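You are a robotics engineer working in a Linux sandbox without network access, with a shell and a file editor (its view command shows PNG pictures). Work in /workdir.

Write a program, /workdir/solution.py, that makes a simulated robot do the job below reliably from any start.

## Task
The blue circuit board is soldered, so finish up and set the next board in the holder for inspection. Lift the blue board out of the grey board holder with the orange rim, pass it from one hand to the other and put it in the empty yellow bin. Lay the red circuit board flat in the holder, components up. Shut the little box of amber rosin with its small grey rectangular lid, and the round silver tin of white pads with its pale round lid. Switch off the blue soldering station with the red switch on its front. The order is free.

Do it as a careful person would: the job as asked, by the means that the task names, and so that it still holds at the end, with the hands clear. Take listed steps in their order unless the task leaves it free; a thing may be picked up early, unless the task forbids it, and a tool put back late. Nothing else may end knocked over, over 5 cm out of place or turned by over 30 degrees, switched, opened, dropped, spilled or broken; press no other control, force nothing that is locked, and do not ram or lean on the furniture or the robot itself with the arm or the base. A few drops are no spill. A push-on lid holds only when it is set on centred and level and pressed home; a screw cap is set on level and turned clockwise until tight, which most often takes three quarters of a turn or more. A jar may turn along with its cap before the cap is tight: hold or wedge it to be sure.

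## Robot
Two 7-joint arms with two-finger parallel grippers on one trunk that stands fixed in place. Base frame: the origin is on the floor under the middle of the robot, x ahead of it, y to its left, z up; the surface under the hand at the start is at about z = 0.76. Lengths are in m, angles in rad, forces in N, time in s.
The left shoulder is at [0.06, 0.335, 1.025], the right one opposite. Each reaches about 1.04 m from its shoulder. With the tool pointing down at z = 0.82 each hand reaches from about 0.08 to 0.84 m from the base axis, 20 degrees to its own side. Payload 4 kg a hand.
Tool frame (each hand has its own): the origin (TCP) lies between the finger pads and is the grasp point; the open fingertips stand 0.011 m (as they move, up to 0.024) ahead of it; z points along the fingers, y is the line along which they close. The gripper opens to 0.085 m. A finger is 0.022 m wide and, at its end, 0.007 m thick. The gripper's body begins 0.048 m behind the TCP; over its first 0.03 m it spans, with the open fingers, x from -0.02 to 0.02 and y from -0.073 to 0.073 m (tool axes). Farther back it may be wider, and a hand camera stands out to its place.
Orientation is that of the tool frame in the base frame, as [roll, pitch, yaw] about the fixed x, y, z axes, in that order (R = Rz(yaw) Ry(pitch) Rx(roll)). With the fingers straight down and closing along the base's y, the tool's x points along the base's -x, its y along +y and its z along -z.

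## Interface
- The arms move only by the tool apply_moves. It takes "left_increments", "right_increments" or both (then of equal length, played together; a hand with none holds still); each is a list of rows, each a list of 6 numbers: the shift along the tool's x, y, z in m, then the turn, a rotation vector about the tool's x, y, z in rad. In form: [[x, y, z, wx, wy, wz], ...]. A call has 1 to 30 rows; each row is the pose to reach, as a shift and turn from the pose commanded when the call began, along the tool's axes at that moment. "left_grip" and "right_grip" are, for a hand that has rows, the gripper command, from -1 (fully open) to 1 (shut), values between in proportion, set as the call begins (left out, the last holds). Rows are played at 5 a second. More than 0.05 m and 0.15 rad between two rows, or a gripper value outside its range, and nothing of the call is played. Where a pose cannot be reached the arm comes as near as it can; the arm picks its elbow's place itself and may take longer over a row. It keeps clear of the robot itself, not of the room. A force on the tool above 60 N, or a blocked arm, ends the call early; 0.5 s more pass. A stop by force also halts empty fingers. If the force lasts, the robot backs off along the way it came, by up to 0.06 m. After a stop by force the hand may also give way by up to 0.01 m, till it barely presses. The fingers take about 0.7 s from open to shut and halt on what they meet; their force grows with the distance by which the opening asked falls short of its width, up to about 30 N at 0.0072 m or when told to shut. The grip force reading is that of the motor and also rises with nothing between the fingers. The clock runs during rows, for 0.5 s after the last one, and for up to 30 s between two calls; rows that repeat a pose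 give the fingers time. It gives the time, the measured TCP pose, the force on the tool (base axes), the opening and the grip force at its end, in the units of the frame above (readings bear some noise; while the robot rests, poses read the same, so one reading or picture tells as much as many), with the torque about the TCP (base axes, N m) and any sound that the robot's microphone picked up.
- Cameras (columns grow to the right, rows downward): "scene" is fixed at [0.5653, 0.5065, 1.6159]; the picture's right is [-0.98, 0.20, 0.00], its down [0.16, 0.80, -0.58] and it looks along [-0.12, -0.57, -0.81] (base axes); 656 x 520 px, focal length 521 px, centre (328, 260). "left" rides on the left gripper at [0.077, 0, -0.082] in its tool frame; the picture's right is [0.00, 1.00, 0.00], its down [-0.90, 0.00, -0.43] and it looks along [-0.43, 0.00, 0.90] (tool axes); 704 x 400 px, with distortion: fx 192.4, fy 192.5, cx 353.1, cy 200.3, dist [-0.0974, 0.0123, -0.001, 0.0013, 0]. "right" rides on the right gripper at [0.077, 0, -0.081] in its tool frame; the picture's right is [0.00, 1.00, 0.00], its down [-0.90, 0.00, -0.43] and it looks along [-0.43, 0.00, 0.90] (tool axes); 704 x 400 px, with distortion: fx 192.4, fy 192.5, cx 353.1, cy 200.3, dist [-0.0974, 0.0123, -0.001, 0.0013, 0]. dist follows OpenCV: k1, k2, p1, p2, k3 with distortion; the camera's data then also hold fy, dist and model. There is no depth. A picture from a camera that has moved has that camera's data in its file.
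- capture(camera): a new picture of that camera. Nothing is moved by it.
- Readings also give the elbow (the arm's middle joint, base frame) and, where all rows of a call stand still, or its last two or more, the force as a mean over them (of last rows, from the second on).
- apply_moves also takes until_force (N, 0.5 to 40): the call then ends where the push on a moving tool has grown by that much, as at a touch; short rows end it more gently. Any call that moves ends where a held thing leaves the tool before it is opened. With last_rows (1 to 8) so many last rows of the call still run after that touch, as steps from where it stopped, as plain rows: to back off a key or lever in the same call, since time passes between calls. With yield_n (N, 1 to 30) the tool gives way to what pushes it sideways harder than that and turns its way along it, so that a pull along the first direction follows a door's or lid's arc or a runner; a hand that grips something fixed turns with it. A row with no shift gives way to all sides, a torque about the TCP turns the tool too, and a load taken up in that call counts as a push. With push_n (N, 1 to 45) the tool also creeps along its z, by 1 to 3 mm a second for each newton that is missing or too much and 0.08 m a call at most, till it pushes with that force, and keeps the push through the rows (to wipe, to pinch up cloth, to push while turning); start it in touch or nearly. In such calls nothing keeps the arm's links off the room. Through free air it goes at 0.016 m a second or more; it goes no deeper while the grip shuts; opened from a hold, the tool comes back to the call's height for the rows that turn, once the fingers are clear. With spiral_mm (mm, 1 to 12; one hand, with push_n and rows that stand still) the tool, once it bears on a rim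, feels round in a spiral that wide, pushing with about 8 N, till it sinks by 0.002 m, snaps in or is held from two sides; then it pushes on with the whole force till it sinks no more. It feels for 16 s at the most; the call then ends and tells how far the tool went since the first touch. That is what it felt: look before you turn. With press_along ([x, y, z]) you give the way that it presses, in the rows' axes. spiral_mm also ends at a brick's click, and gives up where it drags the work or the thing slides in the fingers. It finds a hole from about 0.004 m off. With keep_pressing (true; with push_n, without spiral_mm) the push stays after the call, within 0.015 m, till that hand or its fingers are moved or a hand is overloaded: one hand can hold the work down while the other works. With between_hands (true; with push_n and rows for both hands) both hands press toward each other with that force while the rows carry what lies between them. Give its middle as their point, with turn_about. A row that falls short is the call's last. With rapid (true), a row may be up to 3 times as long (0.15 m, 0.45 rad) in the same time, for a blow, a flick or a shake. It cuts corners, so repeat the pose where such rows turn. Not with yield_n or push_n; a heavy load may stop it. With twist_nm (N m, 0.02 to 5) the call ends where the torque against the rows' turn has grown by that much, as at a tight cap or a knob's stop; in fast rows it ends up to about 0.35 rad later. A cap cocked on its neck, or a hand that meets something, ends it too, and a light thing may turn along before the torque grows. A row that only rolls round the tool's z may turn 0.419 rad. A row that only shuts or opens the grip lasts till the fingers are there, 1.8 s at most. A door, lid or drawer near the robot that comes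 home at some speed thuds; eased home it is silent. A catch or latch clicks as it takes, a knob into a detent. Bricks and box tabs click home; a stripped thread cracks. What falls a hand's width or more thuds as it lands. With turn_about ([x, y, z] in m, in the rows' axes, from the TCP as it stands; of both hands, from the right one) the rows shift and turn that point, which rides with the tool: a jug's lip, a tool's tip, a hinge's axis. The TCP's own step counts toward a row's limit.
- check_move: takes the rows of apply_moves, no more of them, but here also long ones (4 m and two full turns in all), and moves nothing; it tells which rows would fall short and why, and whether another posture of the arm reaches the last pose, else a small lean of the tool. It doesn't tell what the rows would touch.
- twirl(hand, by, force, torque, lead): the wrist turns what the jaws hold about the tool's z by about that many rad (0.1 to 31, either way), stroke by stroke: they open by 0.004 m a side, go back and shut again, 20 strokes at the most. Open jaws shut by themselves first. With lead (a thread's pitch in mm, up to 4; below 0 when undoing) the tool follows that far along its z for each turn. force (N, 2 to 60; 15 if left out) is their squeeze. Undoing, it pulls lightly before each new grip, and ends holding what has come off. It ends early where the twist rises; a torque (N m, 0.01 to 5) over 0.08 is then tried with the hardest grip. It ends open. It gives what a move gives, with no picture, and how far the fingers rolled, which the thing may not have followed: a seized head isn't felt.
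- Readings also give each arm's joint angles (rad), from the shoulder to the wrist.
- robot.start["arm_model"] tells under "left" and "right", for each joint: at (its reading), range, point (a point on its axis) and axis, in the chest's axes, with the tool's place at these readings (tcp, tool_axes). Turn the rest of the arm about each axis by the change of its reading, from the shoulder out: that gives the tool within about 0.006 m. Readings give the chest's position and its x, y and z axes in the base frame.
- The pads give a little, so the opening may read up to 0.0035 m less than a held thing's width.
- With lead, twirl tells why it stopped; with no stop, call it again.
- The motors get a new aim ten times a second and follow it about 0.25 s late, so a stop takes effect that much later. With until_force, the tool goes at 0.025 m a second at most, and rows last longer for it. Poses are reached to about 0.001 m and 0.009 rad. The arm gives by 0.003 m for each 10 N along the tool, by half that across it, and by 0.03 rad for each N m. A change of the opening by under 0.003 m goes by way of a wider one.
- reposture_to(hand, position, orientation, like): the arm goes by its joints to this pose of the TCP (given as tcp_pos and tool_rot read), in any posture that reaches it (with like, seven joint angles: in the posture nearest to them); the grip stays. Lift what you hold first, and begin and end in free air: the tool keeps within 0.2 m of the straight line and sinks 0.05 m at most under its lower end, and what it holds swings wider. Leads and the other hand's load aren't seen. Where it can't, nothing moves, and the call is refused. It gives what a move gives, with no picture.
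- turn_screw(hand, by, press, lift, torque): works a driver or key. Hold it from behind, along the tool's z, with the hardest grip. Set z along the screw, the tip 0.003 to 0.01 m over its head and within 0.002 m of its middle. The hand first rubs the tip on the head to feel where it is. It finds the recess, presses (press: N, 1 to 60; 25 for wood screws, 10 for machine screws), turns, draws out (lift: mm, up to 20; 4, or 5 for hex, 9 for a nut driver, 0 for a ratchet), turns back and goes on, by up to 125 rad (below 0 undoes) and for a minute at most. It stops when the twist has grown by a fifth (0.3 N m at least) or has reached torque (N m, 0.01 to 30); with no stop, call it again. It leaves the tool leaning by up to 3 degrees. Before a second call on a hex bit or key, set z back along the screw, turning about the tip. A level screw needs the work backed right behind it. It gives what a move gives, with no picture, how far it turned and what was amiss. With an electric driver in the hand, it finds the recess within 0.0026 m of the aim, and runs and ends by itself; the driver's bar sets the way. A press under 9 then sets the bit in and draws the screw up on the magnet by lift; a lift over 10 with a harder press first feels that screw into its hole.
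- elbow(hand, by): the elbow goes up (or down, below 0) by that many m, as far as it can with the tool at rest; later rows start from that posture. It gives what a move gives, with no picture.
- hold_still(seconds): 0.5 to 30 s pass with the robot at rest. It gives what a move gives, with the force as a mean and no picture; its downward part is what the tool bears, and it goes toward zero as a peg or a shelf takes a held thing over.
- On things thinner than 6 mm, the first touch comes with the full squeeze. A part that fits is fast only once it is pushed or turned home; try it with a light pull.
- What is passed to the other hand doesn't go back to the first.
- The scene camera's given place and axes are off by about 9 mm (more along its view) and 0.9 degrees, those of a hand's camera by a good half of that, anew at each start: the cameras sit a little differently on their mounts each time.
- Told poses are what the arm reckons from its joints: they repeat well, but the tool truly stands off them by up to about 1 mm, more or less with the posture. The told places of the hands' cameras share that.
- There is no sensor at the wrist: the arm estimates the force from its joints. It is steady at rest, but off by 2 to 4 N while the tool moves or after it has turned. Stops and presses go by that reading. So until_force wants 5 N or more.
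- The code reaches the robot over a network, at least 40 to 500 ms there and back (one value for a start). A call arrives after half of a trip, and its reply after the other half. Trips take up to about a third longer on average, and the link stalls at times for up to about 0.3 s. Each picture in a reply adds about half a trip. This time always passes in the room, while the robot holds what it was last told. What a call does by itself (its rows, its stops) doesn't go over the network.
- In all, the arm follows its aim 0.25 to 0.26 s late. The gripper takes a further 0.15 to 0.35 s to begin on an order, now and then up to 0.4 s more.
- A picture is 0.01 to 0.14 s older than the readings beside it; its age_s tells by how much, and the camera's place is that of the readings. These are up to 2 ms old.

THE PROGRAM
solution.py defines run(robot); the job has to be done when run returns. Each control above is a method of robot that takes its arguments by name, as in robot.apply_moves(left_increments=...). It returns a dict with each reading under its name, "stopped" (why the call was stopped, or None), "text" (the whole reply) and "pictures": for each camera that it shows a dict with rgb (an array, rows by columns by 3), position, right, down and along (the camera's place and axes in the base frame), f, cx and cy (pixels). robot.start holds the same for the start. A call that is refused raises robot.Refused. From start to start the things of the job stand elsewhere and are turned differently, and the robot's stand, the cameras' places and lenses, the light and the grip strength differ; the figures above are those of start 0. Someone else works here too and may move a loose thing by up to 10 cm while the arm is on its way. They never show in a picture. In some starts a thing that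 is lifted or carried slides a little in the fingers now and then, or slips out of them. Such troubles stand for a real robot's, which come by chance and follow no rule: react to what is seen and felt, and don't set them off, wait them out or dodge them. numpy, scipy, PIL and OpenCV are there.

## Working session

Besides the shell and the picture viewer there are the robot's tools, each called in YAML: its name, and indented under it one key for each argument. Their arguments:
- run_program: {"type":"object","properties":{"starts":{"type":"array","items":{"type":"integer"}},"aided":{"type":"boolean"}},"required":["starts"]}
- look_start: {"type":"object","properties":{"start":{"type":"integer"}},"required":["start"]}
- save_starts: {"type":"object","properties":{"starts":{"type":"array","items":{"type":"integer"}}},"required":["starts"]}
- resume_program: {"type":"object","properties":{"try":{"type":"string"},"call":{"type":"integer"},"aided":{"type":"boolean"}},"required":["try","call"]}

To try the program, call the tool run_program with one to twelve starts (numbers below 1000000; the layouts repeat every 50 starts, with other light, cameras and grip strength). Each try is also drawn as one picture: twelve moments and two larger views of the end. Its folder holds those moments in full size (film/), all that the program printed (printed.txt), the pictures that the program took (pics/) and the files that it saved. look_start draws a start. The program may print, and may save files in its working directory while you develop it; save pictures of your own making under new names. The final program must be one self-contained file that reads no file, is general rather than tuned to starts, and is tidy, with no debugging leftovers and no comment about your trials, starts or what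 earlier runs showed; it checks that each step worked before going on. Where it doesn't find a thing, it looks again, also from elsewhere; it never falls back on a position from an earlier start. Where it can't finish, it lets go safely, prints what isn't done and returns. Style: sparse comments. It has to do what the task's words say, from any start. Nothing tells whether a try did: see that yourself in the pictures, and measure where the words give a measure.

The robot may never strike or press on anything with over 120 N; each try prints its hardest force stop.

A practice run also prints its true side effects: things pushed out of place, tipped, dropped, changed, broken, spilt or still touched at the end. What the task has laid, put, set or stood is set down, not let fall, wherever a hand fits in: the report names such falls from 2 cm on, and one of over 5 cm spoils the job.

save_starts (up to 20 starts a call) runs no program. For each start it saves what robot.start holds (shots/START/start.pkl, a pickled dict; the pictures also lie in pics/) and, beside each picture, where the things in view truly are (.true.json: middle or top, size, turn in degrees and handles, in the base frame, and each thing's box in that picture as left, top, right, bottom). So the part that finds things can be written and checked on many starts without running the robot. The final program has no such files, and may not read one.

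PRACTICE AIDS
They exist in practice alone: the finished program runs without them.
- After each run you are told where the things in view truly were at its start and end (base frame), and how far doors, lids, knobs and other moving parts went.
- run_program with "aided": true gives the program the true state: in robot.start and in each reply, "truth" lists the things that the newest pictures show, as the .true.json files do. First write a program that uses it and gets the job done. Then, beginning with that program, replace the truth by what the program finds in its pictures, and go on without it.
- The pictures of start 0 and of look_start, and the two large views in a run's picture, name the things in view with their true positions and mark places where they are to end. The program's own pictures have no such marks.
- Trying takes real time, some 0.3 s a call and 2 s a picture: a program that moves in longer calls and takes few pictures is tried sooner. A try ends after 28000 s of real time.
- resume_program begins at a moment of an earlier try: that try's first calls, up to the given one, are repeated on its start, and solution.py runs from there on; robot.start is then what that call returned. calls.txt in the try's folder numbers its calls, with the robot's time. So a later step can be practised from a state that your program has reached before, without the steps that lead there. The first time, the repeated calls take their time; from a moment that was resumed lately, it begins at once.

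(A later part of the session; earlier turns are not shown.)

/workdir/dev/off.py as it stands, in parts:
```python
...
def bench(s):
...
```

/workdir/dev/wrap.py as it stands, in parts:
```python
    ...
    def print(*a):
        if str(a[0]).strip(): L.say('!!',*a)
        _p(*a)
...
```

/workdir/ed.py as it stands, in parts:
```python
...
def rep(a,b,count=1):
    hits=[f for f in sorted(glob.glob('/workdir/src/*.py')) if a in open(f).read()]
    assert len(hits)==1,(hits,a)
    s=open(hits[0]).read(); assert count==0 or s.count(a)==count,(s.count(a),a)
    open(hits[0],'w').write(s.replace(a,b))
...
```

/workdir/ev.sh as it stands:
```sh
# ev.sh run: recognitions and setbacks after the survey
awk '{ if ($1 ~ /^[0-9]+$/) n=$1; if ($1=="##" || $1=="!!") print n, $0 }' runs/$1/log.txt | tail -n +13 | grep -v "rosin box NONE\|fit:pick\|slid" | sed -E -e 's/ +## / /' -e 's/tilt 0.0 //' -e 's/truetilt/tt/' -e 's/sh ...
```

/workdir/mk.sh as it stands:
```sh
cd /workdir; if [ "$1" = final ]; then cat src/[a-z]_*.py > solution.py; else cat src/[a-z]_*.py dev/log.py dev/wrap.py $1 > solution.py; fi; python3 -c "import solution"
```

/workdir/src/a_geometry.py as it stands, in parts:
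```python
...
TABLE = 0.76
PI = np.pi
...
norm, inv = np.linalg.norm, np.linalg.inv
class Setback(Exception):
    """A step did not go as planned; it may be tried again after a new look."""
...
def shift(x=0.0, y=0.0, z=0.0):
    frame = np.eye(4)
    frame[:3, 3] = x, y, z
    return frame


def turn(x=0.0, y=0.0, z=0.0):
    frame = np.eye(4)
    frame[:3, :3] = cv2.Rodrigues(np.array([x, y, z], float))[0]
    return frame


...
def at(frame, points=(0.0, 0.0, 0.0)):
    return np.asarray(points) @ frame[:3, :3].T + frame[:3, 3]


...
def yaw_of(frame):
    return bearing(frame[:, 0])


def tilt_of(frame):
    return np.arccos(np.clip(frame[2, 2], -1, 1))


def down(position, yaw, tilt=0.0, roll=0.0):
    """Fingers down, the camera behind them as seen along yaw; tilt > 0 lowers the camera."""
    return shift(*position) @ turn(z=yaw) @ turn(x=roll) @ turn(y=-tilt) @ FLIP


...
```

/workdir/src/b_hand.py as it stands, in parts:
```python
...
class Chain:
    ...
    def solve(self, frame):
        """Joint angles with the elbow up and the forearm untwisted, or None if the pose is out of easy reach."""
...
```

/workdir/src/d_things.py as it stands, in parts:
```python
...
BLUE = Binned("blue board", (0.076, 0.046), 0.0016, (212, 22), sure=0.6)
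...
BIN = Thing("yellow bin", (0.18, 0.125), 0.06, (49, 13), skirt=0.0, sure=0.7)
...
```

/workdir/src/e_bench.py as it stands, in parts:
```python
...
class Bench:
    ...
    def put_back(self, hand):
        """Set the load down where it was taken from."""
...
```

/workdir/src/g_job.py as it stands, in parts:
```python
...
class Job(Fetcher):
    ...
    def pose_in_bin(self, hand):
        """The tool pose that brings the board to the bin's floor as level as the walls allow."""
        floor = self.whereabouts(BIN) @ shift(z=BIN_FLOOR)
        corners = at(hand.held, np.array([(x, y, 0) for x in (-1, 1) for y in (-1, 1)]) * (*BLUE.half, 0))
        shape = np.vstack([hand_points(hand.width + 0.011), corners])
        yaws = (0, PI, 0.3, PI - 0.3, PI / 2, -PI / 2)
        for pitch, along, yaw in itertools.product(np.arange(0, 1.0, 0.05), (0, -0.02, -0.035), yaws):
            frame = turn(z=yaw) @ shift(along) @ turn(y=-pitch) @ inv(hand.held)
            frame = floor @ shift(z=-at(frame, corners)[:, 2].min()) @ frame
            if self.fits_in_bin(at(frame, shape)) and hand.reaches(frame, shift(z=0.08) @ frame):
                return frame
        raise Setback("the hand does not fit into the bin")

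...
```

```bash
cd /workdir && cat src/e_bench.py
```

```text
# ---------------------------------------------------------------- looking, picking and carrying

SAFE = 0.89
PARK = {"left": down((0.36, 0.47, 1.02), 1.5), "right": down((0.38, -0.45, 1.02), -1.5)}
SURVEY = {
    "left": [(0.42, 0.33, 0.97, 0.5, 0), (0.42, 0.10, 0.92, 0.3, 0), (0.58, 0.12, 0.90, 0.8, 0),
             (0.42, 0.05, 0.89, 1.5, 0), (0.55, 0.18, 0.90, 2.3, 0), (0.60, 0.12, 0.90, PI, -0.9),
             (0.50, 0.10, 0.89, PI, -0.4), (0.42, 0.20, 0.94, 4.3, 0)],
    "right": [(0.45, -0.05, 0.90, -0.2, 0), (0.60, -0.10, 0.90, -0.4, 0), (0.60, -0.28, 0.90, -0.6, 0),
              (0.56, -0.36, 0.90, -1.6, 0), (0.52, -0.20, 0.89, -2.4, 0), (0.60, -0.12, 0.89, PI, -0.9),
              (0.52, -0.25, 0.89, PI, -0.4), (0.50, 0.0, 0.90, -4.3, 0)],
}
WHOLE_BENCH = (0.6, 0.02), (0.42, 0.58)


class Bench:
    def __init__(self, robot):
        readings = dict(robot.start)
        self.left, self.right = self.hands = Hand(robot, "left", readings), Hand(robot, "right", readings)
        self.places = {}

    def rise(self, hand, z):
        if hand.pose[2, 3] < z - 0.002:
            if MONITOR in self.places and MONITOR.distance(
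                    self.places[MONITOR], at(at_height(hand.aim, z), hand_points(hand.width))).min() < 0.004:
                hand.move(shift(z=0.012) @ backed(hand.aim, 0.06), 0.01)
            hand.play(hand.line(at_height(hand.aim, z), 0.03))

    def untwist(self, hand):
        """Low work lets the arm twist; set that right well clear of everything."""
        if abs(hand.angles[[2, 4]]).max() > 1.0 and not hand.load:
            self.rise(hand, SAFE)
            clear = np.r_[0.48, hand.chain.shoulder[1] / 2, 1.02]
            hand.play([shift(*way) @ hand.aim for way in np.linspace(0, clear - at(hand.aim), 15)])
            if not hand.reposture(hand.aim, 0.22):
                hand.reposture(down(clear, PI), 0.3)

    def park(self, hand):
        self.untwist(hand)
        if not hand.is_at(PARK[hand.side], 0.01):
            self.rise(hand, 0.96)
            hand.swing(PARK[hand.side])
        if abs(hand.angles[[2, 4]]).max() > 0.5:
            hand.reposture(PARK[hand.side], 0.2)

    def use(self, hand):
        self.park(self.left if hand is self.right else self.right)
        return hand

    def hand_for(self, *things):
        for hand in self.hands:
            if hand.load in things:
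                return hand
        spots = np.array([at(self.whereabouts(thing)) for thing in things])
        return self.use(min(self.hands, key=lambda hand: abs(norm(spots - hand.chain.shoulder, axis=1) - 0.53).max()))

    def clearance(self, frames, width, ignore=(), load=np.zeros((0, 3))):
        """The least distance between the known things and a hand at any of these poses."""
        shape = np.vstack([hand_points(width), load])
        points = np.vstack([at(frame, shape) for frame in frames])
        low, high = points.min(0), points.max(0)
        return min([thing.distance(pose, points).min() for thing, pose in self.places.items() if thing not in ignore
                    and norm((np.clip(pose[:3, 3], low, high) - pose[:3, 3])[:2]) < norm(thing.body[:2]) / 2 + 0.03] + [0.03])

    def travel(self, hand, goal, opening=None):
        """Bring an empty hand to the goal from above."""
        self.untwist(hand)
        self.rise(hand, SAFE)
        above = at_height(goal, max(SAFE, goal[2, 3]))
        if self.clearance(hand.line(above, 0.03), hand.width) < 0.005:
            for frame in (hand.aim, above):
                hand.move(shift(x=-0.1) @ frame, 0.04)
        hand.swing(above)
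        hand.move(goal, opening=opening)

    def carry(self, hand, goal, ignore=()):
        """Bring the load to the goal, no higher than it takes to clear what is in the way."""
        corners = hand.load_points
        ends = [shift(z=TABLE + 0.04 - at(frame, corners)[:, 2].min()) @ frame for frame in (hand.aim, goal)]
        for extra in np.arange(0, 0.09, 0.01):
            begin, end = (at_height(frame, max(frame[2, 3], low[2, 3] + extra)) for frame, low in zip((hand.aim, goal), ends))
            if self.clearance(hand.line(end, 0.015, begin=begin), hand.width, (hand.load, *ignore), corners) > 0.008:
                break
        hand.move(begin)
        hand.swing(end)
        hand.move(goal)

    def look(self, hand):
        return View(hand, hand.call("capture", camera=hand.side)["pictures"][hand.side])

    def look_past_load(self, hand):
        view = self.look(hand)
        if hand.load:
            view.hide(at(view.tool, hand.load_points))
        if MONITOR in self.places:
            for y in np.linspace(-0.95, 0.95, 20):
                block = np.array(list(itertools.product((-1, 1), (y - 0.05, y + 0.05), (0, 0.04, 0.1))))
                view.hide(at(self.places[MONITOR], block * (*MONITOR.half, 1)))
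        return view

    def survey(self, hand):
        """Picture the bench from many sides; the first time, also measure the camera's mount."""
        self.untwist(self.use(hand))
        self.rise(hand, SAFE)
        if not hand.load:
            hand.grip(0.085)
        views = []
        for *position, yaw, tilt in SURVEY[hand.side]:
            hand.swing(down(position, yaw, tilt))
            views.append(self.look_past_load(hand))
        if not hand.survey:
            hand.mount = calibrate(views)
            for view in views:
                view.take_mount()
        hand.survey = views

    def in_bin(self, pose):
        return BIN in self.places and (abs(at(inv(self.places[BIN]) @ pose)[:2]) < BIN.half).all()

    def fits_in_bin(self, points):
        local = at(inv(self.places[BIN]), points)
        inside = (abs(local[:, :2]) < BIN.half - 0.011).all(1)
        return (local[:, 2] > np.where(inside, BIN_FLOOR - 1e-4, BIN.top + 0.006)).all()

    def recognise(self, views, thing, middle, half, askew=False):
        """Search the views for the thing and note its place. Returns its pose, or None."""
        levels = (BED, BIN_FLOOR * self.in_bin(shift(*middle))) if thing is BLUE else (0.0,)
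        tries = [(z, LYING) for z in levels] + [(z, ASKEW) for z in (0.005, 0.014, 0.023, 0.032) if askew]
        pose, share = None, 0.0
        for z, slack in tries:
            found, matching = search(views, thing, shift(*middle, TABLE + z), half, slack)
            matching -= 0.07 * (slack is ASKEW)
            if matching > share:
                pose, share = found, matching
            if share > 0.86:
                break
        if share < thing.sure:
            return None
        if thing is DRIVER and thing in self.places:
            pose = pose @ turn(z=PI if pose[:, 0] @ self.places[thing][:, 0] < 0 else 0)
        elif thing in (BLUE, RED, DRIVER):
            pose = right_way_round(views, thing, pose)
        self.places[thing] = pose
        return pose

    def whereabouts(self, thing):
        """Where the thing was last seen; a thing that is lost is sought all over the bench."""
        for hand in sorted(self.hands, key=lambda hand: hand.is_at(PARK[hand.side], 0.01)):
            if thing not in self.places:
                self.survey(hand)
                self.recognise(hand.survey, thing, *WHOLE_BENCH, askew=True)
        if thing not in self.places:
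            raise Setback(f"the {thing.name} is nowhere to be seen")
        return self.places[thing]

    def viewpoints(self, hand, spot, yaw):
        """Two poses side by side from which the camera sees the spot, as near to this yaw as may be."""
        homeward = (hand.chain.shoulder - spot)[:2] / norm((hand.chain.shoulder - spot)[:2])
        for back in (0, 0.04, -0.04, 0.08, -0.08, 0.12, 0.17):
            for swing in (0, 0.4, -0.4, 0.9, -0.9, 1.5, -1.5, 2.3, -2.3):
                middle = down((*spot[:2] + back * homeward, SAFE), yaw + swing) @ shift(x=-0.06 if hand.load else 0)
                pair = [middle @ shift(y=-0.03), middle @ shift(y=0.03)]
                if at(inv(middle), spot)[0] > -0.015 and self.clearance(pair, 0.085) > 0.012 and hand.reaches(*pair):
                    return pair
        raise Setback("there is no place to look from")

    def inspect(self, hand, spot, yaw=None):
        views = []
        for frame in self.viewpoints(hand, spot, hand.chain.split(hand.aim)[5] if yaw is None else yaw):
            self.travel(hand, frame, None if hand.load else 0.085)
            views.append(self.look_past_load(hand))
        return views

    def locate(self, hand, thing, yaw=None):
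        """Look at the thing closely; if it is not there, look from another side, then everywhere."""
        yaw = hand.chain.split(hand.aim)[5] if yaw is None else yaw
        for _ in range(2):
            spot = at(self.whereabouts(thing))
            self.use(hand)
            for swing in (0.0, 1.6):
                views = self.inspect(hand, spot, yaw + swing)
                pose = self.recognise(views, thing, spot[:2], 0.13, askew=True)
                if pose is not None and norm((at(pose) - spot)[:2]) > 0.02:
                    views = self.inspect(hand, at(pose), yaw + swing)
                    pose = self.recognise(views, thing, at(pose)[:2], 0.03, askew=True)
                if pose is not None:
                    return pose, views
            del self.places[thing]
        raise Setback(f"the {thing.name} could not be made out")

    def choose(self, hand, frames, width, ignore=(), extra=None):
        """Index of the reachable pose with the most room around it and the least turning to get there."""
        now = hand.chain.split(hand.aim)[5]
        costs = []
        for index, frame in enumerate(frames):
            inside = self.in_bin(frame) and self.fits_in_bin(at(frame, hand_points(width)))
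            room = self.clearance([frame, at_height(frame, SAFE)], width, (*ignore, BIN) if inside else ignore)
            cost = 0.05 * abs(hand.chain.split(frame)[5] - now) + 100 * max(0.0, 0.015 - room)
            costs.append((cost + (extra[index] if extra else 0), index, room))
        for _, index, room in sorted(costs):
            if room > -0.002 and hand.reaches(frames[index], at_height(frames[index], SAFE - 0.02)):
                return index
        return None

    def pick(self, hand, thing, grips, opening, width, costs=None):
        """Take the thing by one of the grips: tool poses in its frame, for the fingers shut on it."""
        def best_grip(pose):
            index = self.choose(hand, [pose @ grip for grip in grips], opening, (thing, HOLDER), costs)
            return None if index is None else grips[index]

        grip = best_grip(self.whereabouts(thing))
        pose, views = self.locate(hand, thing, None if grip is None else hand.chain.split(self.places[thing] @ grip)[5])
        grip = best_grip(pose)
        if grip is None:
            raise Setback(f"the {thing.name} cannot be reached")
        self.travel(hand, shift(z=0.03) @ pose @ grip, opening)
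        views.append(self.look(hand))
        if fit(views[-1:], thing, pose)[1] < 0.7 * thing.sure:
            raise Setback(f"the {thing.name} is no longer where it was")
        pose = self.places[thing] = fit(views, thing, pose)[0]

        hand.settle(shift(z=0.009) @ pose @ grip)
        goal = shift(z=-0.009) @ hand.aim
        growth = tip(width) - tip(opening)
        if hand.feel(shift(z=-growth - (0.004 if thing.hue is None else 0.001)) @ goal):
            goal = at_height(goal, hand.pose[2, 3] + growth + 0.0004)
        hand.move(goal)
        if hand.pose[2, 3] > (pose @ grip)[2, 3] + 0.0025:
            raise Setback(f"the fingers met something beside the {thing.name}")
        if abs(hand.grip(0) - width) > 0.003:
            hand.grip(opening)
            raise Setback(f"the fingers missed the {thing.name}")
        hand.load, hand.held, hand.held_width = thing, inv(hand.pose) @ pose, hand.width
        hand.move(shift(z=0.012) @ hand.aim, 0.005)

    def check_load(self, hand):
        """False if the load is gone; it is then taken to lie under the hand."""
        if hand.load and hand.width < hand.held_width - 0.004:
            pose = hand.pose @ hand.held
            self.places[hand.load] = shift(*at(pose)[:2], TABLE) @ turn(z=yaw_of(pose))
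            hand.load = None
        return hand.load is not None

    def measure_load(self, hand, view):
        """Find how the load sits in the fingers now."""
        thing = hand.load
        if not self.check_load(hand):
            raise Setback(f"the {thing.name} has slipped out")
        if thing in (TIN_LID, ROSIN_LID):
            hand.held = lid_in_fingers(view, thing, hand.held)
            return
        best, best_share = hand.held, 0.0
        for angle, x in itertools.product((0, 0.1, -0.1, 0.22, -0.22), (0, 0.004, -0.004)):
            held, share = fit([view], thing, shift(x) @ turn(z=angle) @ hand.held, (0.01, 0.01, 0.0005, 0.02, 0.02, 0.5), held=True)
            if share > best_share + 0.1:
                best, best_share = held, share
        if best_share > 0.4:
            hand.held = best

    def let_go(self, hand):
        self.places[hand.load] = hand.pose @ hand.held
        hand.load = None
        hand.grip(hand.width + 0.011)
        hand.play(hand.line(shift(z=0.03) @ hand.aim, 0.008))

    def put_back(self, hand):
        """Set the load down where it was taken from."""
        goal = self.places[hand.load] @ inv(hand.held)
        self.carry(hand, shift(z=0.015) @ goal)
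        hand.land(goal, 0.035)
        self.let_go(hand)
```

```bash
cd /workdir && cat src/f_fetch.py; cat dev/off.py; cat res.py; cat ed.py
```

```text
# ---------------------------------------------------------------- fetching from under the monitor

def slanted(x, z, tilt, width):
    """A hand leaning forward along x, the lower corner of its fingertips at (x, 0, z)."""
    return down((x, 0, z), PI, -tilt) @ shift(0.011, 0, -tip(width))


class Fetcher(Bench):
    """Gets the rosin box out of places where an upright hand cannot work."""

    def __init__(self, robot):
        super().__init__(robot)
        self.rosin_home = self.driver_home = self.ashtray_home = None

    def monitor_corner(self):
        if MONITOR not in self.places:
            raise Setback("the monitor could not be made out")
        return at_height(self.places[MONITOR] @ shift(-MONITOR.half[0], MONITOR.half[1]), TABLE)

    def skimming(self, hand, frame):
        """The pose at the height that just clears the bench's small things."""
        lowest = at(frame, np.vstack([hand.load_points, (-0.011, 0, tip(0))]))[:, 2].min()
        return shift(z=TABLE + 0.029 - lowest) @ frame

    def glide(self, hand, goal, ignore=()):
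        """Bring a leaning hand to the goal low over the bench, backing out and in as far as it takes."""
        if not hand.load and (hand.aim[:3, 2] @ goal[:3, 2] < 0.8 or hand.aim[2, 3] > TABLE + 0.08):
            self.travel(hand, self.skimming(hand, backed(goal, 0.03)))

        def room(frames):
            return self.clearance(frames, hand.width, (hand.load, *ignore), hand.load_points)

        def lane(end, distance):
            for frame in [end] + [self.skimming(hand, backed(end, d)) for d in (min(distance, 0.06), distance)]:
                yaw, roll, pitch = Rotation.from_matrix((frame @ FLIP)[:3, :3]).as_euler("ZXY")
                yield np.r_[at(frame), yaw % (2 * PI), -pitch, roll]

        def course(out, back_in):
            stops = list(lane(hand.aim, out)) + list(lane(goal, back_in))[::-1]
            return [down(p[:3], *p[3:]) for a, b in zip(stops, stops[1:])
                    for p in np.linspace(a, b, int(max(norm((b - a)[:3]) / 0.012, norm((b - a)[3:]) / 0.06)) + 2)]

        rows = max((course(*lengths) for lengths in itertools.product((0, 0.03, 0.06, 0.12, 0.18), repeat=2)),
                   key=lambda rows: min(room(rows), 0.012) - 5e-5 * len(rows))
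        if room(rows) < min(0.001, room([hand.aim]) - 0.001):
            raise Setback("there is no free way over the bench")
        stopped = hand.play(rows)
        if stopped:
            raise Setback(f"the {hand.side} hand was stopped: {stopped}")
        hand.move(goal)

    def peer(self, hand):
        """Seek the box from the front, under the monitor, and then round the monitor's left end."""
        corner, views = self.monitor_corner(), []
        if not hand.load:
            hand.grip(0.018)
        for stands in (((-0.15, -0.05), (-0.14, 0.04)), ((0.02, 0.085), (0.07, 0.085))):
            for stand in stands:
                self.glide(hand, self.skimming(hand, corner @ down((*stand, 0), PI, -1.15)))
                views.append(self.look_past_load(hand))
            box = self.recognise(views, ROSIN, at(corner, (0.03, -0.07, 0))[:2], 0.2)
            if box is not None:
                break
        if stand[0] > 0:
            self.glide(hand, backed(hand.aim, 0.15))
        if box is None:
            self.places.pop(ROSIN, None)

    def slanted_grip(self, hand, thing, margin=0.003):
        """The best leaning grip that has room: tool pose, the thing's pose in the tool, opening and width."""
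        if thing is DRIVER and self.driver_home is None:
            far = at(inv(self.monitor_corner()) @ self.places[ROSIN])[0] > 0.085
            ways = [(-tilt, 0, 0, -0.027 if far else -0.018, tilt, 0.017, 0.03) for tilt in (1.15, 1.05, 0.95, 0.85)]
        elif thing is DRIVER:
            ways = [(abs(tilt - 0.8) - 10 * x, yaw, 0, x, tilt, 0.017, 0.03)
                    for yaw in (0, PI) for x in (0.01, -0.01, -0.025, -0.034) for tilt in np.arange(0.35, 1.2, 0.1)]
        else:
            ways = [(tilt + 2 * abs(skew) - 30 * x, quarter * PI / 2, skew, x, tilt, width, width + length * abs(np.sin(skew)) + 0.012)
                    for quarter, (width, length) in enumerate([(0.017, 0.034), (0.034, 0.017)] * 2)
                    for skew in np.arange(-0.6, 0.61, 0.1) for x in (0, -0.008) for tilt in np.arange(0.35, 1.0, 0.1)
                    if width < length or (abs(skew) < 0.25 and x == 0)]
        for _, yaw, skew, x, tilt, width, opening in sorted(ways):
            grip = turn(z=yaw) @ slanted(x, 0.0012, tilt, width)
            frame = self.places[thing] @ turn(z=skew) @ grip
            if frame[0, 2] > -0.3 and self.clearance([frame, backed(frame, 0.015)], opening, (thing, DRIVER)) > margin \
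                    and self.clearance([frame], width, (thing, DRIVER)) > margin and hand.reaches(frame):
                return frame, inv(grip), opening, width
        return None

    def scoop(self, hand, thing):
        """Take the thing with a leaning hand, looking at it from two sides on the way in."""
        def plan(margin):
            way = self.slanted_grip(hand, thing, margin)
            if way is None:
                del self.places[thing]
                raise Setback(f"there is no room to take the {thing.name}")
            return way

        for aside in (0.05, 0.0):
            frame, _, opening, _ = plan(0.002)
            stands = [self.skimming(hand, backed(frame, 0.05 + aside) @ shift(y=y)) for y in (aside, -aside)]
            self.glide(hand, max(stands, key=lambda stand: self.clearance([stand], opening)))
            hand.grip(opening)
            if self.recognise([self.look_past_load(hand)], thing, at(self.places[thing])[:2], 0.12) is None:
                del self.places[thing]
                raise Setback(f"the {thing.name} is no longer where it was")
        frame, held, opening, width = plan(0.001)
        hand.grip(opening)
        self.glide(hand, shift(z=0.005) @ backed(frame, 0.008), (thing,))
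        if hand.feel(frame, 9):
            hand.move(shift(z=0.002) @ hand.aim)
        if abs(hand.grip(0) - width) > 0.004:
            hand.grip(opening)
            raise Setback(f"the fingers missed the {thing.name}")
        hand.load, hand.held, hand.held_width = thing, held, hand.width
        if thing is DRIVER and self.driver_home is None:
            self.driver_home = self.places[DRIVER]
        hand.move(shift(z=0.008) @ backed(hand.aim, 0.012), 0.004)

    def lay_down(self, hand, pose):
        thing, goal = hand.load, pose @ inv(hand.held)
        self.glide(hand, shift(z=0.012) @ goal)
        hand.land(goal, 0.008)
        if not self.check_load(hand):
            raise Setback(f"the {thing.name} has slipped out")
        self.let_go(hand)
        self.places[thing] = pose

    def stroke(self, hand):
        """Tool poses for one sweep of the screwdriver that brings the box forward; it slides square to the shaft."""
        corner, box = self.monitor_corner(), self.places[ROSIN]
        outline, from_tip = at(box, ROSIN.hull), inv(hand.held @ shift(*DRIVER_TIP))

        def has_room(*frames):
            return self.clearance(frames, hand.width, (DRIVER, ROSIN), hand.load_points) > 0.0005

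        def cost(way):
            behind, left, _ = at(inv(corner), at(box) + way)
            cramped = max(0, 0.028 - FOOT.distance(self.places[FOOT], outline + way).min())
            astray = 1.5 * max(0, left + 0.01 + 0.4 * behind) + 0.6 * max(0, -0.09 - left) - 0.3 * left
            return max(behind, -0.035) + 1.5 * cramped + astray

        def options():
            for side, yaw in itertools.product((-1, 1), np.arange(-0.9, 0.7, 0.05)):
                shaft = shift(*at(box)) @ turn(z=yaw_of(corner) + yaw)
                beside = -(side * at(inv(shaft), outline)[:, 1]).min() + 0.006
                for over, (height, slant) in itertools.product(
                        (0.028, 0.023, 0.019, 0.015, 0.01), ((0.0085, 0.15), (0.009, 0.11), (0.0105, 0.135), (0.0105, 0.08))):
                    point = shaft @ shift(over, -side * beside, height - over * slant)
                    begin = point @ turn(y=slant) @ from_tip
                    if has_room(begin):
                        hover = at_height(point, TABLE + 0.022) @ shift(-0.02) @ turn(y=slant - 0.09) @ from_tip
                        for length in (0.02, 0.03, 0.045, 0.06):
                            way, slack = side * np.outer((length, beside - 0.01), shaft[:3, 1])
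                            yield cost(way) - 1.5 * min(over, 0.024), [
                                hover, begin, shift(*way + slack) @ begin, shift(*way) @ begin, shift(*way) @ hover]
                        break

        for _, frames in sorted(options(), key=lambda option: option[0]):
            if has_room(*frames) and hand.reaches(*frames):
                return frames
        raise Setback("the screwdriver does not reach the rosin box")

    def rake(self, hand):
        before = self.places[ROSIN]
        hover, *sweep = self.stroke(hand)
        self.glide(hand, hover)
        for frame in sweep:
            hand.move(frame, 0.004, swing=0.03)
        self.peer(hand)
        if ROSIN not in self.places or norm(at(self.places[ROSIN] - before)) < 0.003:
            raise Setback("the rosin box did not follow the screwdriver")

    def borrow_driver(self, hand):
        if not hand.load:
            self.whereabouts(DRIVER)
            self.scoop(self.use(hand), DRIVER)

    def return_driver(self):
        if self.driver_home is not None:
            self.borrow_driver(self.right)
            self.lay_down(self.right, self.driver_home)
            self.driver_home = None

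    def move_ashtray(self, hand, spot):
        """Lift the ashtray a little and set it down on another spot of the monitor's foot."""
        grip = turn(z=yaw_of(self.monitor_corner())) @ slanted(0.003, 0.024, 1.15, 0.075)
        place = at(self.locate(hand, ASHTRAY, PI)[0])
        frame = shift(*place) @ grip
        self.travel(hand, backed(frame, 0.06), 0.085)
        if hand.feel(frame, 9, 0.004) or hand.grip(0.05) < 0.058:
            hand.move(backed(hand.aim, 0.06), 0.005, 0.085)
            raise Setback("the fingers missed the ashtray")
        hand.play([shift(*p) @ shift(z=0.004) @ grip for p in [place, place, *np.linspace(place, spot, 16)]])
        hand.land(shift(*spot) @ grip, 0.0)
        self.places[ASHTRAY] = shift(*spot)
        hand.grip(0.085)
        hand.move(backed(hand.aim, 0.07), 0.008)
        if norm(at(self.locate(hand, ASHTRAY, PI)[0]) - spot) > 0.01:
            raise Setback("the ashtray is not where it was set down")

    def bare_spot(self, hand):
        """A pose for the box on bare bench, as near its old place as leaves room for an upright hand."""
        points = grid(shift(*self.rosin_home[:2] - (0.15, 0), TABLE), 0.22, 0.004)
        shade = fuse(hand.survey, points, lambda rgb: np.log(rgb.max(-1) + 20))
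        busy = ndimage.maximum_filter(np.nan_to_num(ndimage.morphological_gradient(shade, 3), nan=1.0), 15)
        points, busy = points[::3, ::3].reshape(-1, 3), busy[::3, ::3].ravel()
        for point in points[np.argsort(np.maximum(busy, 0.45) + norm(points - self.rosin_home, axis=1))]:
            pose = shift(*point) @ turn(z=yaw_of(hand.aim @ hand.held) - bearing(hand.aim[:, 2]))
            upright = down(point + (0, 0, 0.03), -PI / 2)
            if self.clearance([pose @ inv(hand.held), upright], 0.05, (ROSIN,)) > 0.012 and hand.reaches(shift(0.03) @ upright):
                return pose
        raise Setback("there is no free spot for the rosin box")

    def free_hands(self):
        for hand in self.hands:
            if hand.load is ROSIN:
                self.lay_down(hand, self.bare_spot(hand))
            elif hand.load not in (None, DRIVER):
                self.put_back(hand)
        self.return_driver()

    def tidy_up(self):
        self.free_hands()
        if self.ashtray_home is not None:
            self.move_ashtray(self.use(self.right), self.ashtray_home)
            self.ashtray_home = None

    def fetch_rosin(self):
        hand = self.use(self.right)
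        if self.rosin_home is None:
            self.rosin_home = at(self.places[ROSIN])
        for _ in range(14):
            if self.slanted_grip(hand, ROSIN, 0.006 if hand.load else 0.003):
                break
            corner = self.monitor_corner()
            aside = at(corner, (-0.058, -0.278, 0))
            if not hand.load and at(inv(corner) @ self.places[ROSIN])[1] < -0.1 and norm(at(self.whereabouts(ASHTRAY)) - aside) > 0.015:
                self.ashtray_home = at(self.places[ASHTRAY]) if self.ashtray_home is None else self.ashtray_home
                self.move_ashtray(hand, aside)
            self.borrow_driver(hand)
            self.rake(hand)
        self.return_driver()
        self.scoop(hand, ROSIN)
        self.lay_down(hand, self.bare_spot(hand))


import pickle,glob,os,sys,time
for f in sorted(glob.glob('/workdir/src/[a-z]_*.py')): exec(compile(open(f).read(),f,'exec'),globals())
def load(run,cal=True):
    S=pickle.load(open(run+'/shots.pkl','rb')); H={}
    mf=run+'/mount.pkl'; M=pickle.load(open(mf,'rb')) if os.path.exists(mf) else {}
    for c in('left','right'):
        h=Hand.__new__(Hand); h.side=c; h.mount=M.get(c,np.zeros(6)); H[c]=h
    def mk():
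        V=[]
        for s in S:
            if s['cam']=='scene': continue
            h=H[s['cam']]; h.readings=s['state']; v=View(h,{**s,'rgb':cv2.imdecode(s['rgb'],1)}); v.s=s; v.cam=s['cam']; v.who=s['who']; v.n=s['n']; V.append(v)
        return V
    V=mk()
    if not M and cal:
        for c in H: H[c].mount=M[c]=calibrate([v for v in V if v.cam==c and 'survey' in v.who][:8])
        pickle.dump(M,open(mf,'wb')); V=mk()
    return V
def tframe(t): return shift(t['centre'][0],t['centre'][1],t['foot_top_z'][0])@turn(z=np.radians(t.get('yaw') or 0))
def show(ims,cols,name='a',sc=1):
    ims=[np.clip(i,0,255).astype(np.uint8) for i in ims]; ims=[cv2.cvtColor(i,cv2.COLOR_GRAY2RGB) if i.ndim==2 else i for i in ims]
    if sc!=1: ims=[cv2.resize(i,None,fx=sc,fy=sc,interpolation=cv2.INTER_CUBIC if sc>1 else cv2.INTER_AREA) for i in ims]
    h=max(i.shape[0] for i in ims)+2;w=max(i.shape[1] for i in ims)+2
    W=np.zeros((h*((len(ims)+cols-1)//cols),w*cols,3),np.uint8)
    for k,i in enumerate(ims): W[h*(k//cols):h*(k//cols)+i.shape[0],w*(k%cols):w*(k%cols)+i.shape[1]]=i
    cv2.imwrite(f'/workdir/v/{name}.png',W[...,::-1])
import json
NAMES={BLUE:'blue power board',RED:'salvaged circuit board',HOLDER:'board holder',BIN:'yellow parts bin',TIN:'alcohol pad tin',TIN_LID:'alcohol tin lid',ROSIN:'rosin box',ROSIN_LID:'rosin box lid'}
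def bench(s):
    sys.path.insert(0,'/workdir'); from summ import truth
    class R: start=pickle.load(open(f'/workdir/shots/{s}/start.pkl','rb'))
    J=Job(R); T=truth(s); o=shift(*np.array(T['board holder bed']['top'][:2])-[0.58,0.07]); J.o=o
    for t in(RED,BIN,TIN,ROSIN): J.places[t]=at_height(tframe(T[NAMES[t]]),TABLE)
    J.places[BIN]=J.places[BIN]@turn(z=PI/2)
    J.places[HOLDER]=o@shift(.58,.07,TABLE)@turn(z=-PI/2); J.places[BLUE]=J.places[HOLDER]@shift(z=BED)
    J.places[TIN_LID]=o@shift(.32,.07,TABLE); J.places[ROSIN_LID]=o@shift(.59,-.28,TABLE)@turn(z=PI/2)
    J.places[STATION]=o@shift(.812,.121,TABLE); J.places[MONITOR]=o@shift(.804,-.169,.81)@turn(z=-.08)@shift(.013,-.23)
    return J
import sys,glob,re,ast,numpy as np
for n in sys.argv[1:]:
  for d in sorted(glob.glob(f'runs/{int(n):03d}_*')):
    try: L=open(d+'/log.txt').read().split('\n')
    except OSError: print(d,open(d+'/printed.txt').read().strip()); continue
    T={}; last=''
    out=[]
    for l in L:
        m=re.match(r'   TRUE (.*?) (\[\[.*)',l)
        if m: T[m[1]]=ast.literal_eval(m[2])
        if re.match(r'\d+ \d+s',l): last=' '.join(l.split()[:2])
        if l.startswith('!!'): out.append(f'    [{last}] '+l[3:150])
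        if 'Error' in l: out.append('    '+l)
    c=lambda k:np.array(T[k][0]) if k in T else np.full(3,np.nan)
    r=lambda v:' '.join('%.0f'%(x*1000) for x in v)
    print(d[5:],last,'| blue',r(c('blue power board')-c('yellow parts bin')),'| red',r(c('salvaged circuit board')-c('board holder')),T['salvaged circuit board'][2],'| tin',r(c('alcohol tin lid')-c('alcohol pad tin')),'| rosin',r(c('rosin box lid')-c('rosin box')),'| sw',T['soldering station switch'][4])
    if out: print('\n'.join(out))
import glob
def rep(a,b,count=1):
    hits=[f for f in sorted(glob.glob('/workdir/src/*.py')) if a in open(f).read()]
    assert len(hits)==1,(hits,a)
    s=open(hits[0]).read(); assert count==0 or s.count(a)==count,(s.count(a),a)
    open(hits[0],'w').write(s.replace(a,b))
def fn(name,new):
    """replace the def (method or function) called name"""
    import re
    for f in sorted(glob.glob('/workdir/src/*.py')):
        L=open(f).read().split('\n')
        for i,l in enumerate(L):
            m=re.match(r'( *)def '+name+r'\(',l)
            if m:
                ind=len(m[1]); j=i+1
                while j<len(L) and (not L[j].strip() or len(L[j])-len(L[j].lstrip())>ind): j+=1
                while not L[j-1].strip(): j-=1
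                L[i:j]=new.strip('\n').split('\n') if new else []
                if not new: del L[i]
                open(f,'w').write('\n'.join(L)); return
    raise KeyError(name)
```

```bash
cd /workdir && ls shots | sort -n | tr '\n' ' '; cat dev/log.py dev/wrap.py; sh ev.sh 028_start25 | head -60
```

```text
0 1 2 3 4 5 6 7 8 9 10 11 12 13 14 15 16 17 18 19 20 21 22 23 24 25 26 27 28 29 30 31 32 33 34 35 36 37 38 39 
import pickle as _pk, sys as _sys, traceback as _tb
class Log:
    def __init__(s, robot):
        s.r=robot; s.start=robot.start; s.Refused=robot.Refused; s.T={}; s.shots=[]; s.state=dict(robot.start); s.n=0; s.note(robot.start)
        s.f=open('log.txt','w')
    def note(s,o):
        for t in o.get('truth') or []: s.T[t['name']]=t
    def say(s,*a):
        s.f.write(' '.join(map(str,a))+'\n'); s.f.flush()
    def true(s,n,say=True):
        t=s.T[n]
        if say: s.say('   TRUE',n,[t.get(k) for k in('centre','yaw','tilt','foot_top_z','now')])
        return shift(t['centre'][0],t['centre'][1],t['foot_top_z'][0] if 'foot_top_z' in t else t['centre'][2])@turn(z=np.radians(t.get('yaw') or 0))
    def __getattr__(s,name):
        def f(**k):
            s.n+=1
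            who='<'.join(x.name for x in _tb.extract_stack()[-2:-8:-1] if x.name not in('call','play','run','<module>','<lambda>','<listcomp>','_run_code','go','attempt','rec','ml','_run_module_code','run_path','main'))
            try: o=getattr(s.r,name)(**k)
            except Exception as e:
                s.say(s.n,who,'REFUSED',e); raise
            s.note(o); s.state.update(o)
            if name=='capture':
                c=k['camera']; p=dict(o['pictures'][c]); p['rgb']=cv2.imencode('.png',np.asarray(p['rgb']))[1]; p.update(cam=c,n=s.n,who=who,truth=dict(s.T),state={a:b for a,b in s.state.items() if a not in('pictures','text','arm_model','truth')})
                s.shots.append(p); s.say(s.n,'PIC',c,who)
            else:
                h=k.get('hand') or ('left' if 'left_increments' in k else 'right')
                ex=[l[:110] for l in o['text'].split('\n') if l.strip() and not l.startswith(('t:','left_','right_','chest','left joints','right joints','truth'))]
                s.say(s.n,'%.0fs'%o['t'],h[0],who,' '.join('%.1f'%(x*1000) for x in o[h+'_tcp_pos']),'|',*['%.2f'%x for x in o[h+'_tool_rot']],'F',*o[h+'_ft_force'],'w %.1f'%(o[h+'_width']*1000),'q',*['%.1f'%x for x in o[h+'_joint angles']],*ex)
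            return o
        return f
    def close(s):
        _pk.dump(s.shots,open('shots.pkl','wb')); s.f.close(); print(' '*3000)

_run=run
_NAMES={'blue board':'blue power board','red board':'salvaged circuit board','board holder':'board holder','yellow bin':'yellow parts bin','tin':'alcohol pad tin','tin lid':'alcohol tin lid','rosin box':'rosin box','rosin lid':'rosin box lid','red switch':'soldering station switch','screwdriver':'cross screwdriver'}
def run(robot):
    global print, fit
    L=Log(robot); _p=print; last={}
    def print(*a):
        if str(a[0]).strip(): L.say('!!',*a)
        _p(*a)
    def cmp(tag,thing,pose):
        n=_NAMES.get(thing.name); x=''
        if pose is None: return L.say('  ##',tag,thing.name,'NONE',last.pop(thing,None))
        if n in L.T:
            t=L.T[n]; h=(t.get('size') or [0,0,0])[2]
            x='ERR %.1f %.1f %.1f yaw %.1f truetilt %s'%(*(at(pose,(0,0,h/2))-t['centre'])*1000,0 if thing.round else np.degrees(wrap(4*(yaw_of(pose)-np.radians(t.get('yaw') or 0)))/4),t.get('tilt'))
        L.say('  ##',tag,thing.name,'%.1f %.1f %.1f yaw %.1f tilt %.1f'%(*at(pose)*1000,np.degrees(yaw_of(pose)),np.degrees(tilt_of(pose))),x,'shares',last.pop(thing,[])[:8])
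    _f=fit
    def fit(views,thing,*a,**k):
        o=_f(views,thing,*a,**k); last.setdefault(thing,[]).append(round(float(o[1]),2))
        who=_tb.extract_stack()[-2].name
        if who not in('search','<listcomp>','measure_load'): cmp('fit:'+who,thing,o[0])
        return o
    _r=Bench.recognise
    def rec(s,views,thing,*a,**k):
        o=_r(s,views,thing,*a,**k); cmp('rec',thing,o); return o
    Bench.recognise=rec
    _m=Bench.measure_load
    def ml(s,hand,*a,**k):
        h0=hand.held; o=_m(s,hand,*a,**k); L.say('  ## slid',(six_of(hand.held@inv(h0))[3:]*57.3).round(1),((at(hand.held)-at(h0))*1000).round(1)); cmp('held',hand.load,hand.pose@hand.held); return o
    Bench.measure_load=ml
    try: _run(L)
    except Exception: L.say(_tb.format_exc())
    finally:
        for n in _NAMES.values():
            if n in L.T: L.true(n)
        L.close()
108 rec tin lid 269.4 71.2 760.0 yaw 4.2 ERR -0.6 1.2 0.5 yaw 0.0 tt 0 1.0
123 held tin lid 348.1 -92.8 799.8 yaw -0.3 ERR 0.1 1.2 0.3 yaw 0.0 tt 0 
123 fit:confirm tin 349.8 -21.6 760.1 yaw -0.0 ERR -0.2 1.4 0.6 yaw 0.0 tt 0 1.0
138 fit:shut tin lid 349.6 -20.2 783.2 yaw -2.8 ERR -0.4 1.8 -0.3 yaw 0.0 tt 0 1.0
146 rec blue board 529.7 71.0 774.2 yaw -90.1 ERR -0.3 1.0 0.7 yaw -0.1 tt 0 0.98
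167 held blue board 418.8 -89.1 805.3 yaw 89.9 tilt 0.2 ERR -0.2 0.9 0.8 yaw -0.1 tt 0 0.95
173 held blue board 418.9 -88.9 805.3 yaw 89.7 tilt 0.2 ERR -0.1 1.1 0.8 yaw -0.3 tt 0 0.95
174 fit:pass_blue_board blue board 417.8 -89.4 805.3 yaw 89.9 tilt 0.3 ERR -1.2 0.6 0.8 yaw -0.1 tt 0 0.88
185 !! put the blue board in the bin: the hand does not fit into the bin
185 !! put the blue board in the bin: the hand does not fit into the bin
185 !! put the blue board in the bin: the hand does not fit into the bin
185 !! put the blue board in the bin: the hand does not fit into the bin
185 !! put the blue board in the bin: the hand does not fit into the bin
185 !! put the blue board in the bin: the hand does not fit into the bin
185 !! put the blue board in the bin: the hand does not fit into the bin
185 !! put the blue board in the bin: the hand does not fit into the bin
185 !! put the blue board in the bin: the hand does not fit into the bin
185 !! put the blue board in the bin: the hand does not fit into the bin
185 !! put the blue board in the bin: the hand does not fit into the bin
185 !! put the blue board in the bin: the hand does not fit into the bin
185 !! NOT DONE: put the blue board in the bin
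203 rec red board 243.6 -52.3 760.0 yaw 161.6 ERR -1.4 -0.3 0.5 yaw 0.6 tt 0 0.92
219 held red board 482.7 104.4 802.8 yaw -84.7 tilt 6.7 ERR -1.9 -0.6 -0.8 yaw 0.3 tt 6 0.97
219 fit:confirm board holder 528.6 69.5 759.4 yaw 90.0 ERR -1.4 -0.5 -0.6 yaw 0.0 tt 0 1.0
223 held red board 531.0 69.4 791.4 yaw -89.8 tilt 6.3 ERR -1.6 0.4 -0.1 yaw 0.2 tt 5 0.97
236 rec board holder 528.9 69.2 760.0 yaw 90.0 ERR -1.1 -0.8 -0.0 yaw 0.0 tt 0 0.98
251 rec board holder 528.6 69.3 759.8 yaw 89.9 ERR -1.4 -0.7 -0.2 yaw -0.1 tt 0 1.0
251 fit:seat_red_board red board 529.0 65.9 773.6 yaw 90.0 ERR -1.0 -0.1 0.1 yaw -0.0 tt 0 0.9
265 rec rosin lid 540.1 -278.3 759.9 yaw 90.0 ERR 0.1 1.7 -0.1 yaw 0.0 tt 0 1.0
280 held rosin lid 645.5 -131.2 800.0 yaw 179.4 tilt 0.1 ERR 0.5 1.8 -0.0 yaw -0.6 tt 0 
280 fit:confirm rosin box 646.0 -108.8 760.0 yaw -0.8 ERR -0.0 1.2 0.5 yaw 0.2 tt 0 1.0
295 fit:shut rosin lid 647.3 -107.9 773.0 yaw 0.3 ERR -0.7 1.1 -0.0 yaw 0.3 tt 0 1.0
```

```bash
cd /workdir && cat > dev/t10.py <<'EOF'
exec(open('/workdir/dev/off.py').read())
take = down((0.022, 0, 0.001), 0, -0.95) @ shift(z=-0.009)
for s in range(40):
    J=bench(s); h=J.left; h.held=inv(take); h.load=BLUE; h.readings['left_width']=0.044
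    b=J.places[BIN]; t=time.time()
    try:
        f=J.pose_in_bin(h); B=inv(b)@f@h.held
        r='pitch %.2f yaw %.0f along %s q %s'%(tilt_of(B),np.degrees(yaw_of(B)),(at(B)*1000).round(),h.chain.solve(f).round(1))
    except Setback as e: r='FAIL'
    print(s,at(b)[:2].round(3),'%.0f'%np.degrees(yaw_of(b)),r,'%.1fs'%(time.time()-t))
print(h.chain.low,h.chain.high)
EOF
python3 dev/t10.py
```

```text
0 [0.324 0.282] 90 pitch 0.65 yaw -0 along [ 0.  0. 27.] q [-0.7  0.5 -0.6  2.4  0.   0.4  1.7] 0.3s
1 [0.338 0.214] 154 pitch 0.50 yaw 90 along [ 0. -0. 22.] q [ 1.4  0.7  0.7  2.3  0.   0.5 -1.9] 0.1s
2 [0.354 0.473] -88 pitch 0.50 yaw 90 along [-0. -0. 22.] q [-0.2  0.8  0.2  1.8  0.   1.1 -2.8] 0.1s
3 [0.394 0.326] -95 pitch 0.65 yaw 0 along [ 0.  0. 27.] q [ 0.8  0.6  0.6  2.2  0.   0.5 -1.7] 0.3s
4 [0.418 0.254] 78 pitch 0.60 yaw 90 along [ -0. -20.  25.] q [ 0.2  0.5 -0.   2.4  0.  -0.1  0. ] 0.2s
5 [0.37  0.344] 102 pitch 0.65 yaw -0 along [ 0.  0. 27.] q [-0.8  0.6 -0.6  2.3  0.   0.4  1.7] 0.2s
6 [0.391 0.297] 16 pitch 0.50 yaw 90 along [-0.  0. 22.] q [-0.9  0.7 -0.7  2.3  0.   0.3  1.6] 0.1s
7 [0.341 0.363] -22 pitch 0.50 yaw 90 along [ 0.  0. 22.] q [-0.8  0.7 -0.5  2.1  0.   0.8  2.3] 0.1s
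8 [0.339 0.321] -172 pitch 0.50 yaw 90 along [ 0.  0. 22.] q [ 1.   0.7  0.7  2.2  0.   0.6 -2.1] 0.0s
9 [0.34  0.255] -172 pitch 0.50 yaw 90 along [ 0. -0. 22.] q [ 1.   0.7  0.6  2.1  0.   0.7 -2.2] 0.0s
10 [0.379 0.31 ] 96 pitch 0.65 yaw 0 along [ 0. -0. 27.] q [-0.7  0.6 -0.6  2.2  0.   0.4  1.7] 0.4s
11 [0.414 0.335] -94 pitch 0.60 yaw -90 along [-0. 20. 25.] q [-0.1  0.4 -0.1  2.5  0.  -0.1  0.1] 0.2s
12 [0.271 0.319] 61 pitch 0.50 yaw -90 along [-0.  0. 22.] q [ 0.4  0.6  0.2  2.2  0.   0.8 -2.8] 0.1s
13 [0.326 0.339] 160 pitch 0.50 yaw -90 along [-0.  0. 22.] q [-0.9  0.7 -0.5  2.1  0.   0.7  2.3] 0.1s
14 [0.443 0.24 ] 94 pitch 0.50 yaw -90 along [ 0.  0. 22.] q [ 0.1  0.9 -0.1  1.5  0.   1.2  2.9] 0.1s
15 [0.413 0.215] 5 pitch 0.50 yaw 90 along [-0.  0. 22.] q [-0.6  0.7 -0.7  2.2  0.   0.4  1.5] 0.1s
16 [0.367 0.28 ] -141 pitch 0.50 yaw 90 along [-0.  0. 22.] q [ 0.6  0.7  0.4  1.9  0.   1.  -2.6] 0.1s
17 [0.375 0.352] 121 pitch 0.50 yaw -90 along [ 0. -0. 22.] q [-0.4  0.8 -0.2  1.8  0.   1.   2.8] 0.1s
18 [0.318 0.438] -77 pitch 0.65 yaw 0 along [ 0.  0. 27.] q [ 0.5  0.5  0.6  2.4  0.   0.4 -1.7] 0.4s
19 [0.324 0.311] 44 pitch 0.50 yaw -90 along [ 0.  0. 22.] q [ 0.6  0.7  0.4  2.   0.   0.9 -2.6] 0.1s
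20 [0.406 0.346] 180 pitch 0.50 yaw 90 along [-0. -0. 22.] q [ 0.9  0.7  0.7  2.1  0.   0.6 -1.8] 0.1s
21 [0.279 0.343] 149 pitch 0.50 yaw -90 along [-0.  0. 22.] q [-0.8  0.6 -0.5  2.2  0.   0.7  2.5] 0.1s
22 [0.348 0.294] -22 pitch 0.50 yaw 90 along [ 0. -0. 22.] q [-0.7  0.7 -0.6  2.1  0.   0.7  2.2] 0.1s
23 [0.334 0.331] 48 pitch 0.50 yaw -90 along [ 0.  0. 22.] q [ 0.5  0.7  0.4  2.   0.   0.9 -2.6] 0.1s
24 [0.327 0.328] 33 pitch 0.50 yaw -90 along [ 0.  0. 22.] q [ 0.7  0.7  0.5  2.1  0.   0.8 -2.4] 0.1s
25 [0.261 0.277] -101 FAIL 2.4s
26 [0.434 0.314] -89 pitch 0.60 yaw -90 along [-0. 20. 25.] q [ 0.1  0.5  0.1  2.4  0.  -0.1 -0.1] 0.2s
27 [0.391 0.381] -154 pitch 0.50 yaw 90 along [ 0. -0. 22.] q [ 0.6  0.7  0.6  2.   0.   0.8 -2.1] 0.0s
28 [0.469 0.233] 99 pitch 0.50 yaw 90 along [-0. -0. 22.] q [ 0.8  0.6  0.5  2.4  0.  -0.2 -0.6] 0.0s
29 [0.303 0.272] -75 pitch 0.50 yaw 90 along [-0. -0. 22.] q [-0.1  0.7 -0.2  2.   0.   0.9  2.8] 0.1s
30 [0.441 0.295] 78 pitch 0.60 yaw 90 along [-0.  0. 25.] q [-0.1  0.5 -0.1  2.4  0.  -0.1  0.2] 0.2s
31 [0.347 0.196] 180 pitch 0.50 yaw 90 along [-0. -0. 22.] q [ 1.2  0.7  0.5  2.   0.   0.8 -2.3] 0.1s
32 [0.424 0.387] 11 pitch 0.50 yaw 90 along [-0. -0. 22.] q [-1.   0.8 -0.6  2.   0.   0.6  1.9] 0.0s
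33 [0.382 0.279] -3 pitch 0.50 yaw 90 along [-0. -0. 22.] q [-0.8  0.7 -0.7  2.2  0.   0.5  1.8] 0.0s
34 [0.423 0.344] -106 pitch 0.50 yaw 90 along [ 0.  0. 22.] q [ 0.1  0.8  0.2  1.6  0.   1.2 -2.9] 0.0s
35 [0.305 0.376] -27 pitch 0.50 yaw 90 along [ 0. -0. 22.] q [-0.9  0.7 -0.4  2.1  0.   0.8  2.5] 0.1s
36 [0.417 0.302] 5 pitch 0.50 yaw 90 along [-0.  0. 22.] q [-0.8  0.7 -0.7  2.1  0.   0.5  1.8] 0.1s
37 [0.332 0.436] -100 pitch 0.50 yaw 90 along [-0. -0. 22.] q [ 0.   0.7  0.3  1.9  0.   1.  -2.7] 0.1s
38 [0.334 0.377] 48 pitch 0.50 yaw -90 along [-0.  0. 22.] q [ 0.5  0.7  0.5  2.   0.   0.8 -2.5] 0.1s
39 [0.3   0.431] -90 pitch 0.50 yaw 90 along [-0. -0. 22.] q [-0.1  0.7  0.2  2.   0.   0.9 -2.8] 0.0s
[-2.90433 -2.04911 -2.90433  0.18491 -2.90433 -1.89204 -2.90433] [2.90433 2.04911 2.90433 2.48073 2.90433 1.89204 2.90433]
```

```bash
cd /workdir && cp -r src /tmp/src_bak4 && python3 - <<'EOF'
from ed import *
rep('''        yaws = (0, PI, 0.3, PI - 0.3, PI / 2, -PI / 2)
''','''        yaws = [skew + quarter * PI / 2 for skew in (0, 0.3, -0.3, 0.6, -0.6) for quarter in range(4)]
''')
rep('''                return frame
        raise Setback("the hand does not fit into the bin")''','''                return frame
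        self.put_back(hand)
        raise Setback("the hand does not fit into the bin with this grip")''')
EOF
python3 dev/t10.py | awk '{print $1,$6,$7,$8,$9,$10,$NF}' | tr '\n' ';'
cat > dev/t11.py <<'EOF'
exec(open('/workdir/dev/off.py').read())
take = down((0.022, 0, 0.001), 0, -0.95) @ shift(z=-0.009)
rng=np.random.default_rng(0)
J=bench(0); h=J.left; h.held=inv(take); h.load=BLUE; h.readings['left_width']=0.044
J.put_back=lambda h:None
P=[]
for k in range(150):
    b=J.places[BIN]=shift(rng.uniform(.18,.52),rng.uniform(.13,.55),TABLE)@turn(z=rng.uniform(0,PI)); t=time.time()
    try:
        f=J.pose_in_bin(h); B=inv(b)@f@h.held; P.append(round(tilt_of(B),2))
    except Setback as e: print(at(b)[:2].round(3),'%.0f'%np.degrees(yaw_of(b)),'FAIL','%.1fs'%(time.time()-t))
print(np.unique(P,return_counts=True))
EOF
python3 dev/t11.py
```

```text
0 0.65 yaw -0 along [ 0.3s;1 0.50 yaw 90 along [ 0.1s;2 0.50 yaw 90 along [-0. 0.1s;3 0.65 yaw 0 along [ 0.3s;4 0.60 yaw 90 along [ 0.2s;5 0.65 yaw -0 along [ 0.3s;6 0.50 yaw 90 along [-0. 0.1s;7 0.50 yaw 90 along [ 0.1s;8 0.50 yaw 90 along [ 0.1s;9 0.50 yaw 90 along [ 0.1s;10 pitch 0.65 yaw 0 along 0.3s;11 0.60 yaw -90 along [ 0.3s;12 0.50 yaw -90 along [-0. 0.1s;13 0.50 yaw -90 along [-0. 0.1s;14 pitch 0.50 yaw -90 along 0.1s;15 0.50 yaw 90 along [-0. 0.1s;16 pitch 0.50 yaw 90 along 0.1s;17 0.50 yaw -90 along [-0. 0.1s;18 0.65 yaw 0 along [ 0.4s;19 0.50 yaw -90 along [ 0.1s;20 0.50 yaw 90 along [-0. 0.1s;21 0.50 yaw -90 along [-0. 0.1s;22 0.50 yaw 90 along [ 0.2s;23 0.50 yaw -90 along [ 0.1s;24 0.50 yaw -90 along [ 0.1s;25 0.65 yaw 107 along [-0. 0.4s;26 0.60 yaw -90 along [ 0.2s;27 0.50 yaw 90 along [ 0.1s;28 0.50 yaw 90 along [-0. 0.2s;29 0.50 yaw 90 along [-0. 0.2s;30 0.60 yaw 90 along [-0. 0.4s;31 0.50 yaw 90 along [-0. 0.1s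;32 0.50 yaw 90 along [-0. 0.1s;33 0.50 yaw 90 along [-0. 0.2s;34 0.50 yaw 90 along [ 0.1s;35 0.50 yaw 90 along [ 0.2s;36 0.50 yaw 90 along [-0. 0.1s;37 0.50 yaw 90 along [-0. 0.1s;38 0.50 yaw -90 along [-0. 0.2s;39 0.50 yaw 90 along [-0. 0.2s;[-2.90433 -1.89204 -2.90433] [2.90433 2.04911 2.90433 2.90433];[0.183 0.283] 14 FAIL 5.7s
[0.2  0.29] 77 FAIL 5.8s
[0.218 0.301] 0 FAIL 6.2s
[0.205 0.33 ] 77 FAIL 5.0s
(array([0.5 , 0.55, 0.6 , 0.65]), array([120,   4,   4,  18]))
```

```bash
cd /workdir && sh mk.sh
```

```text
(no output)
```

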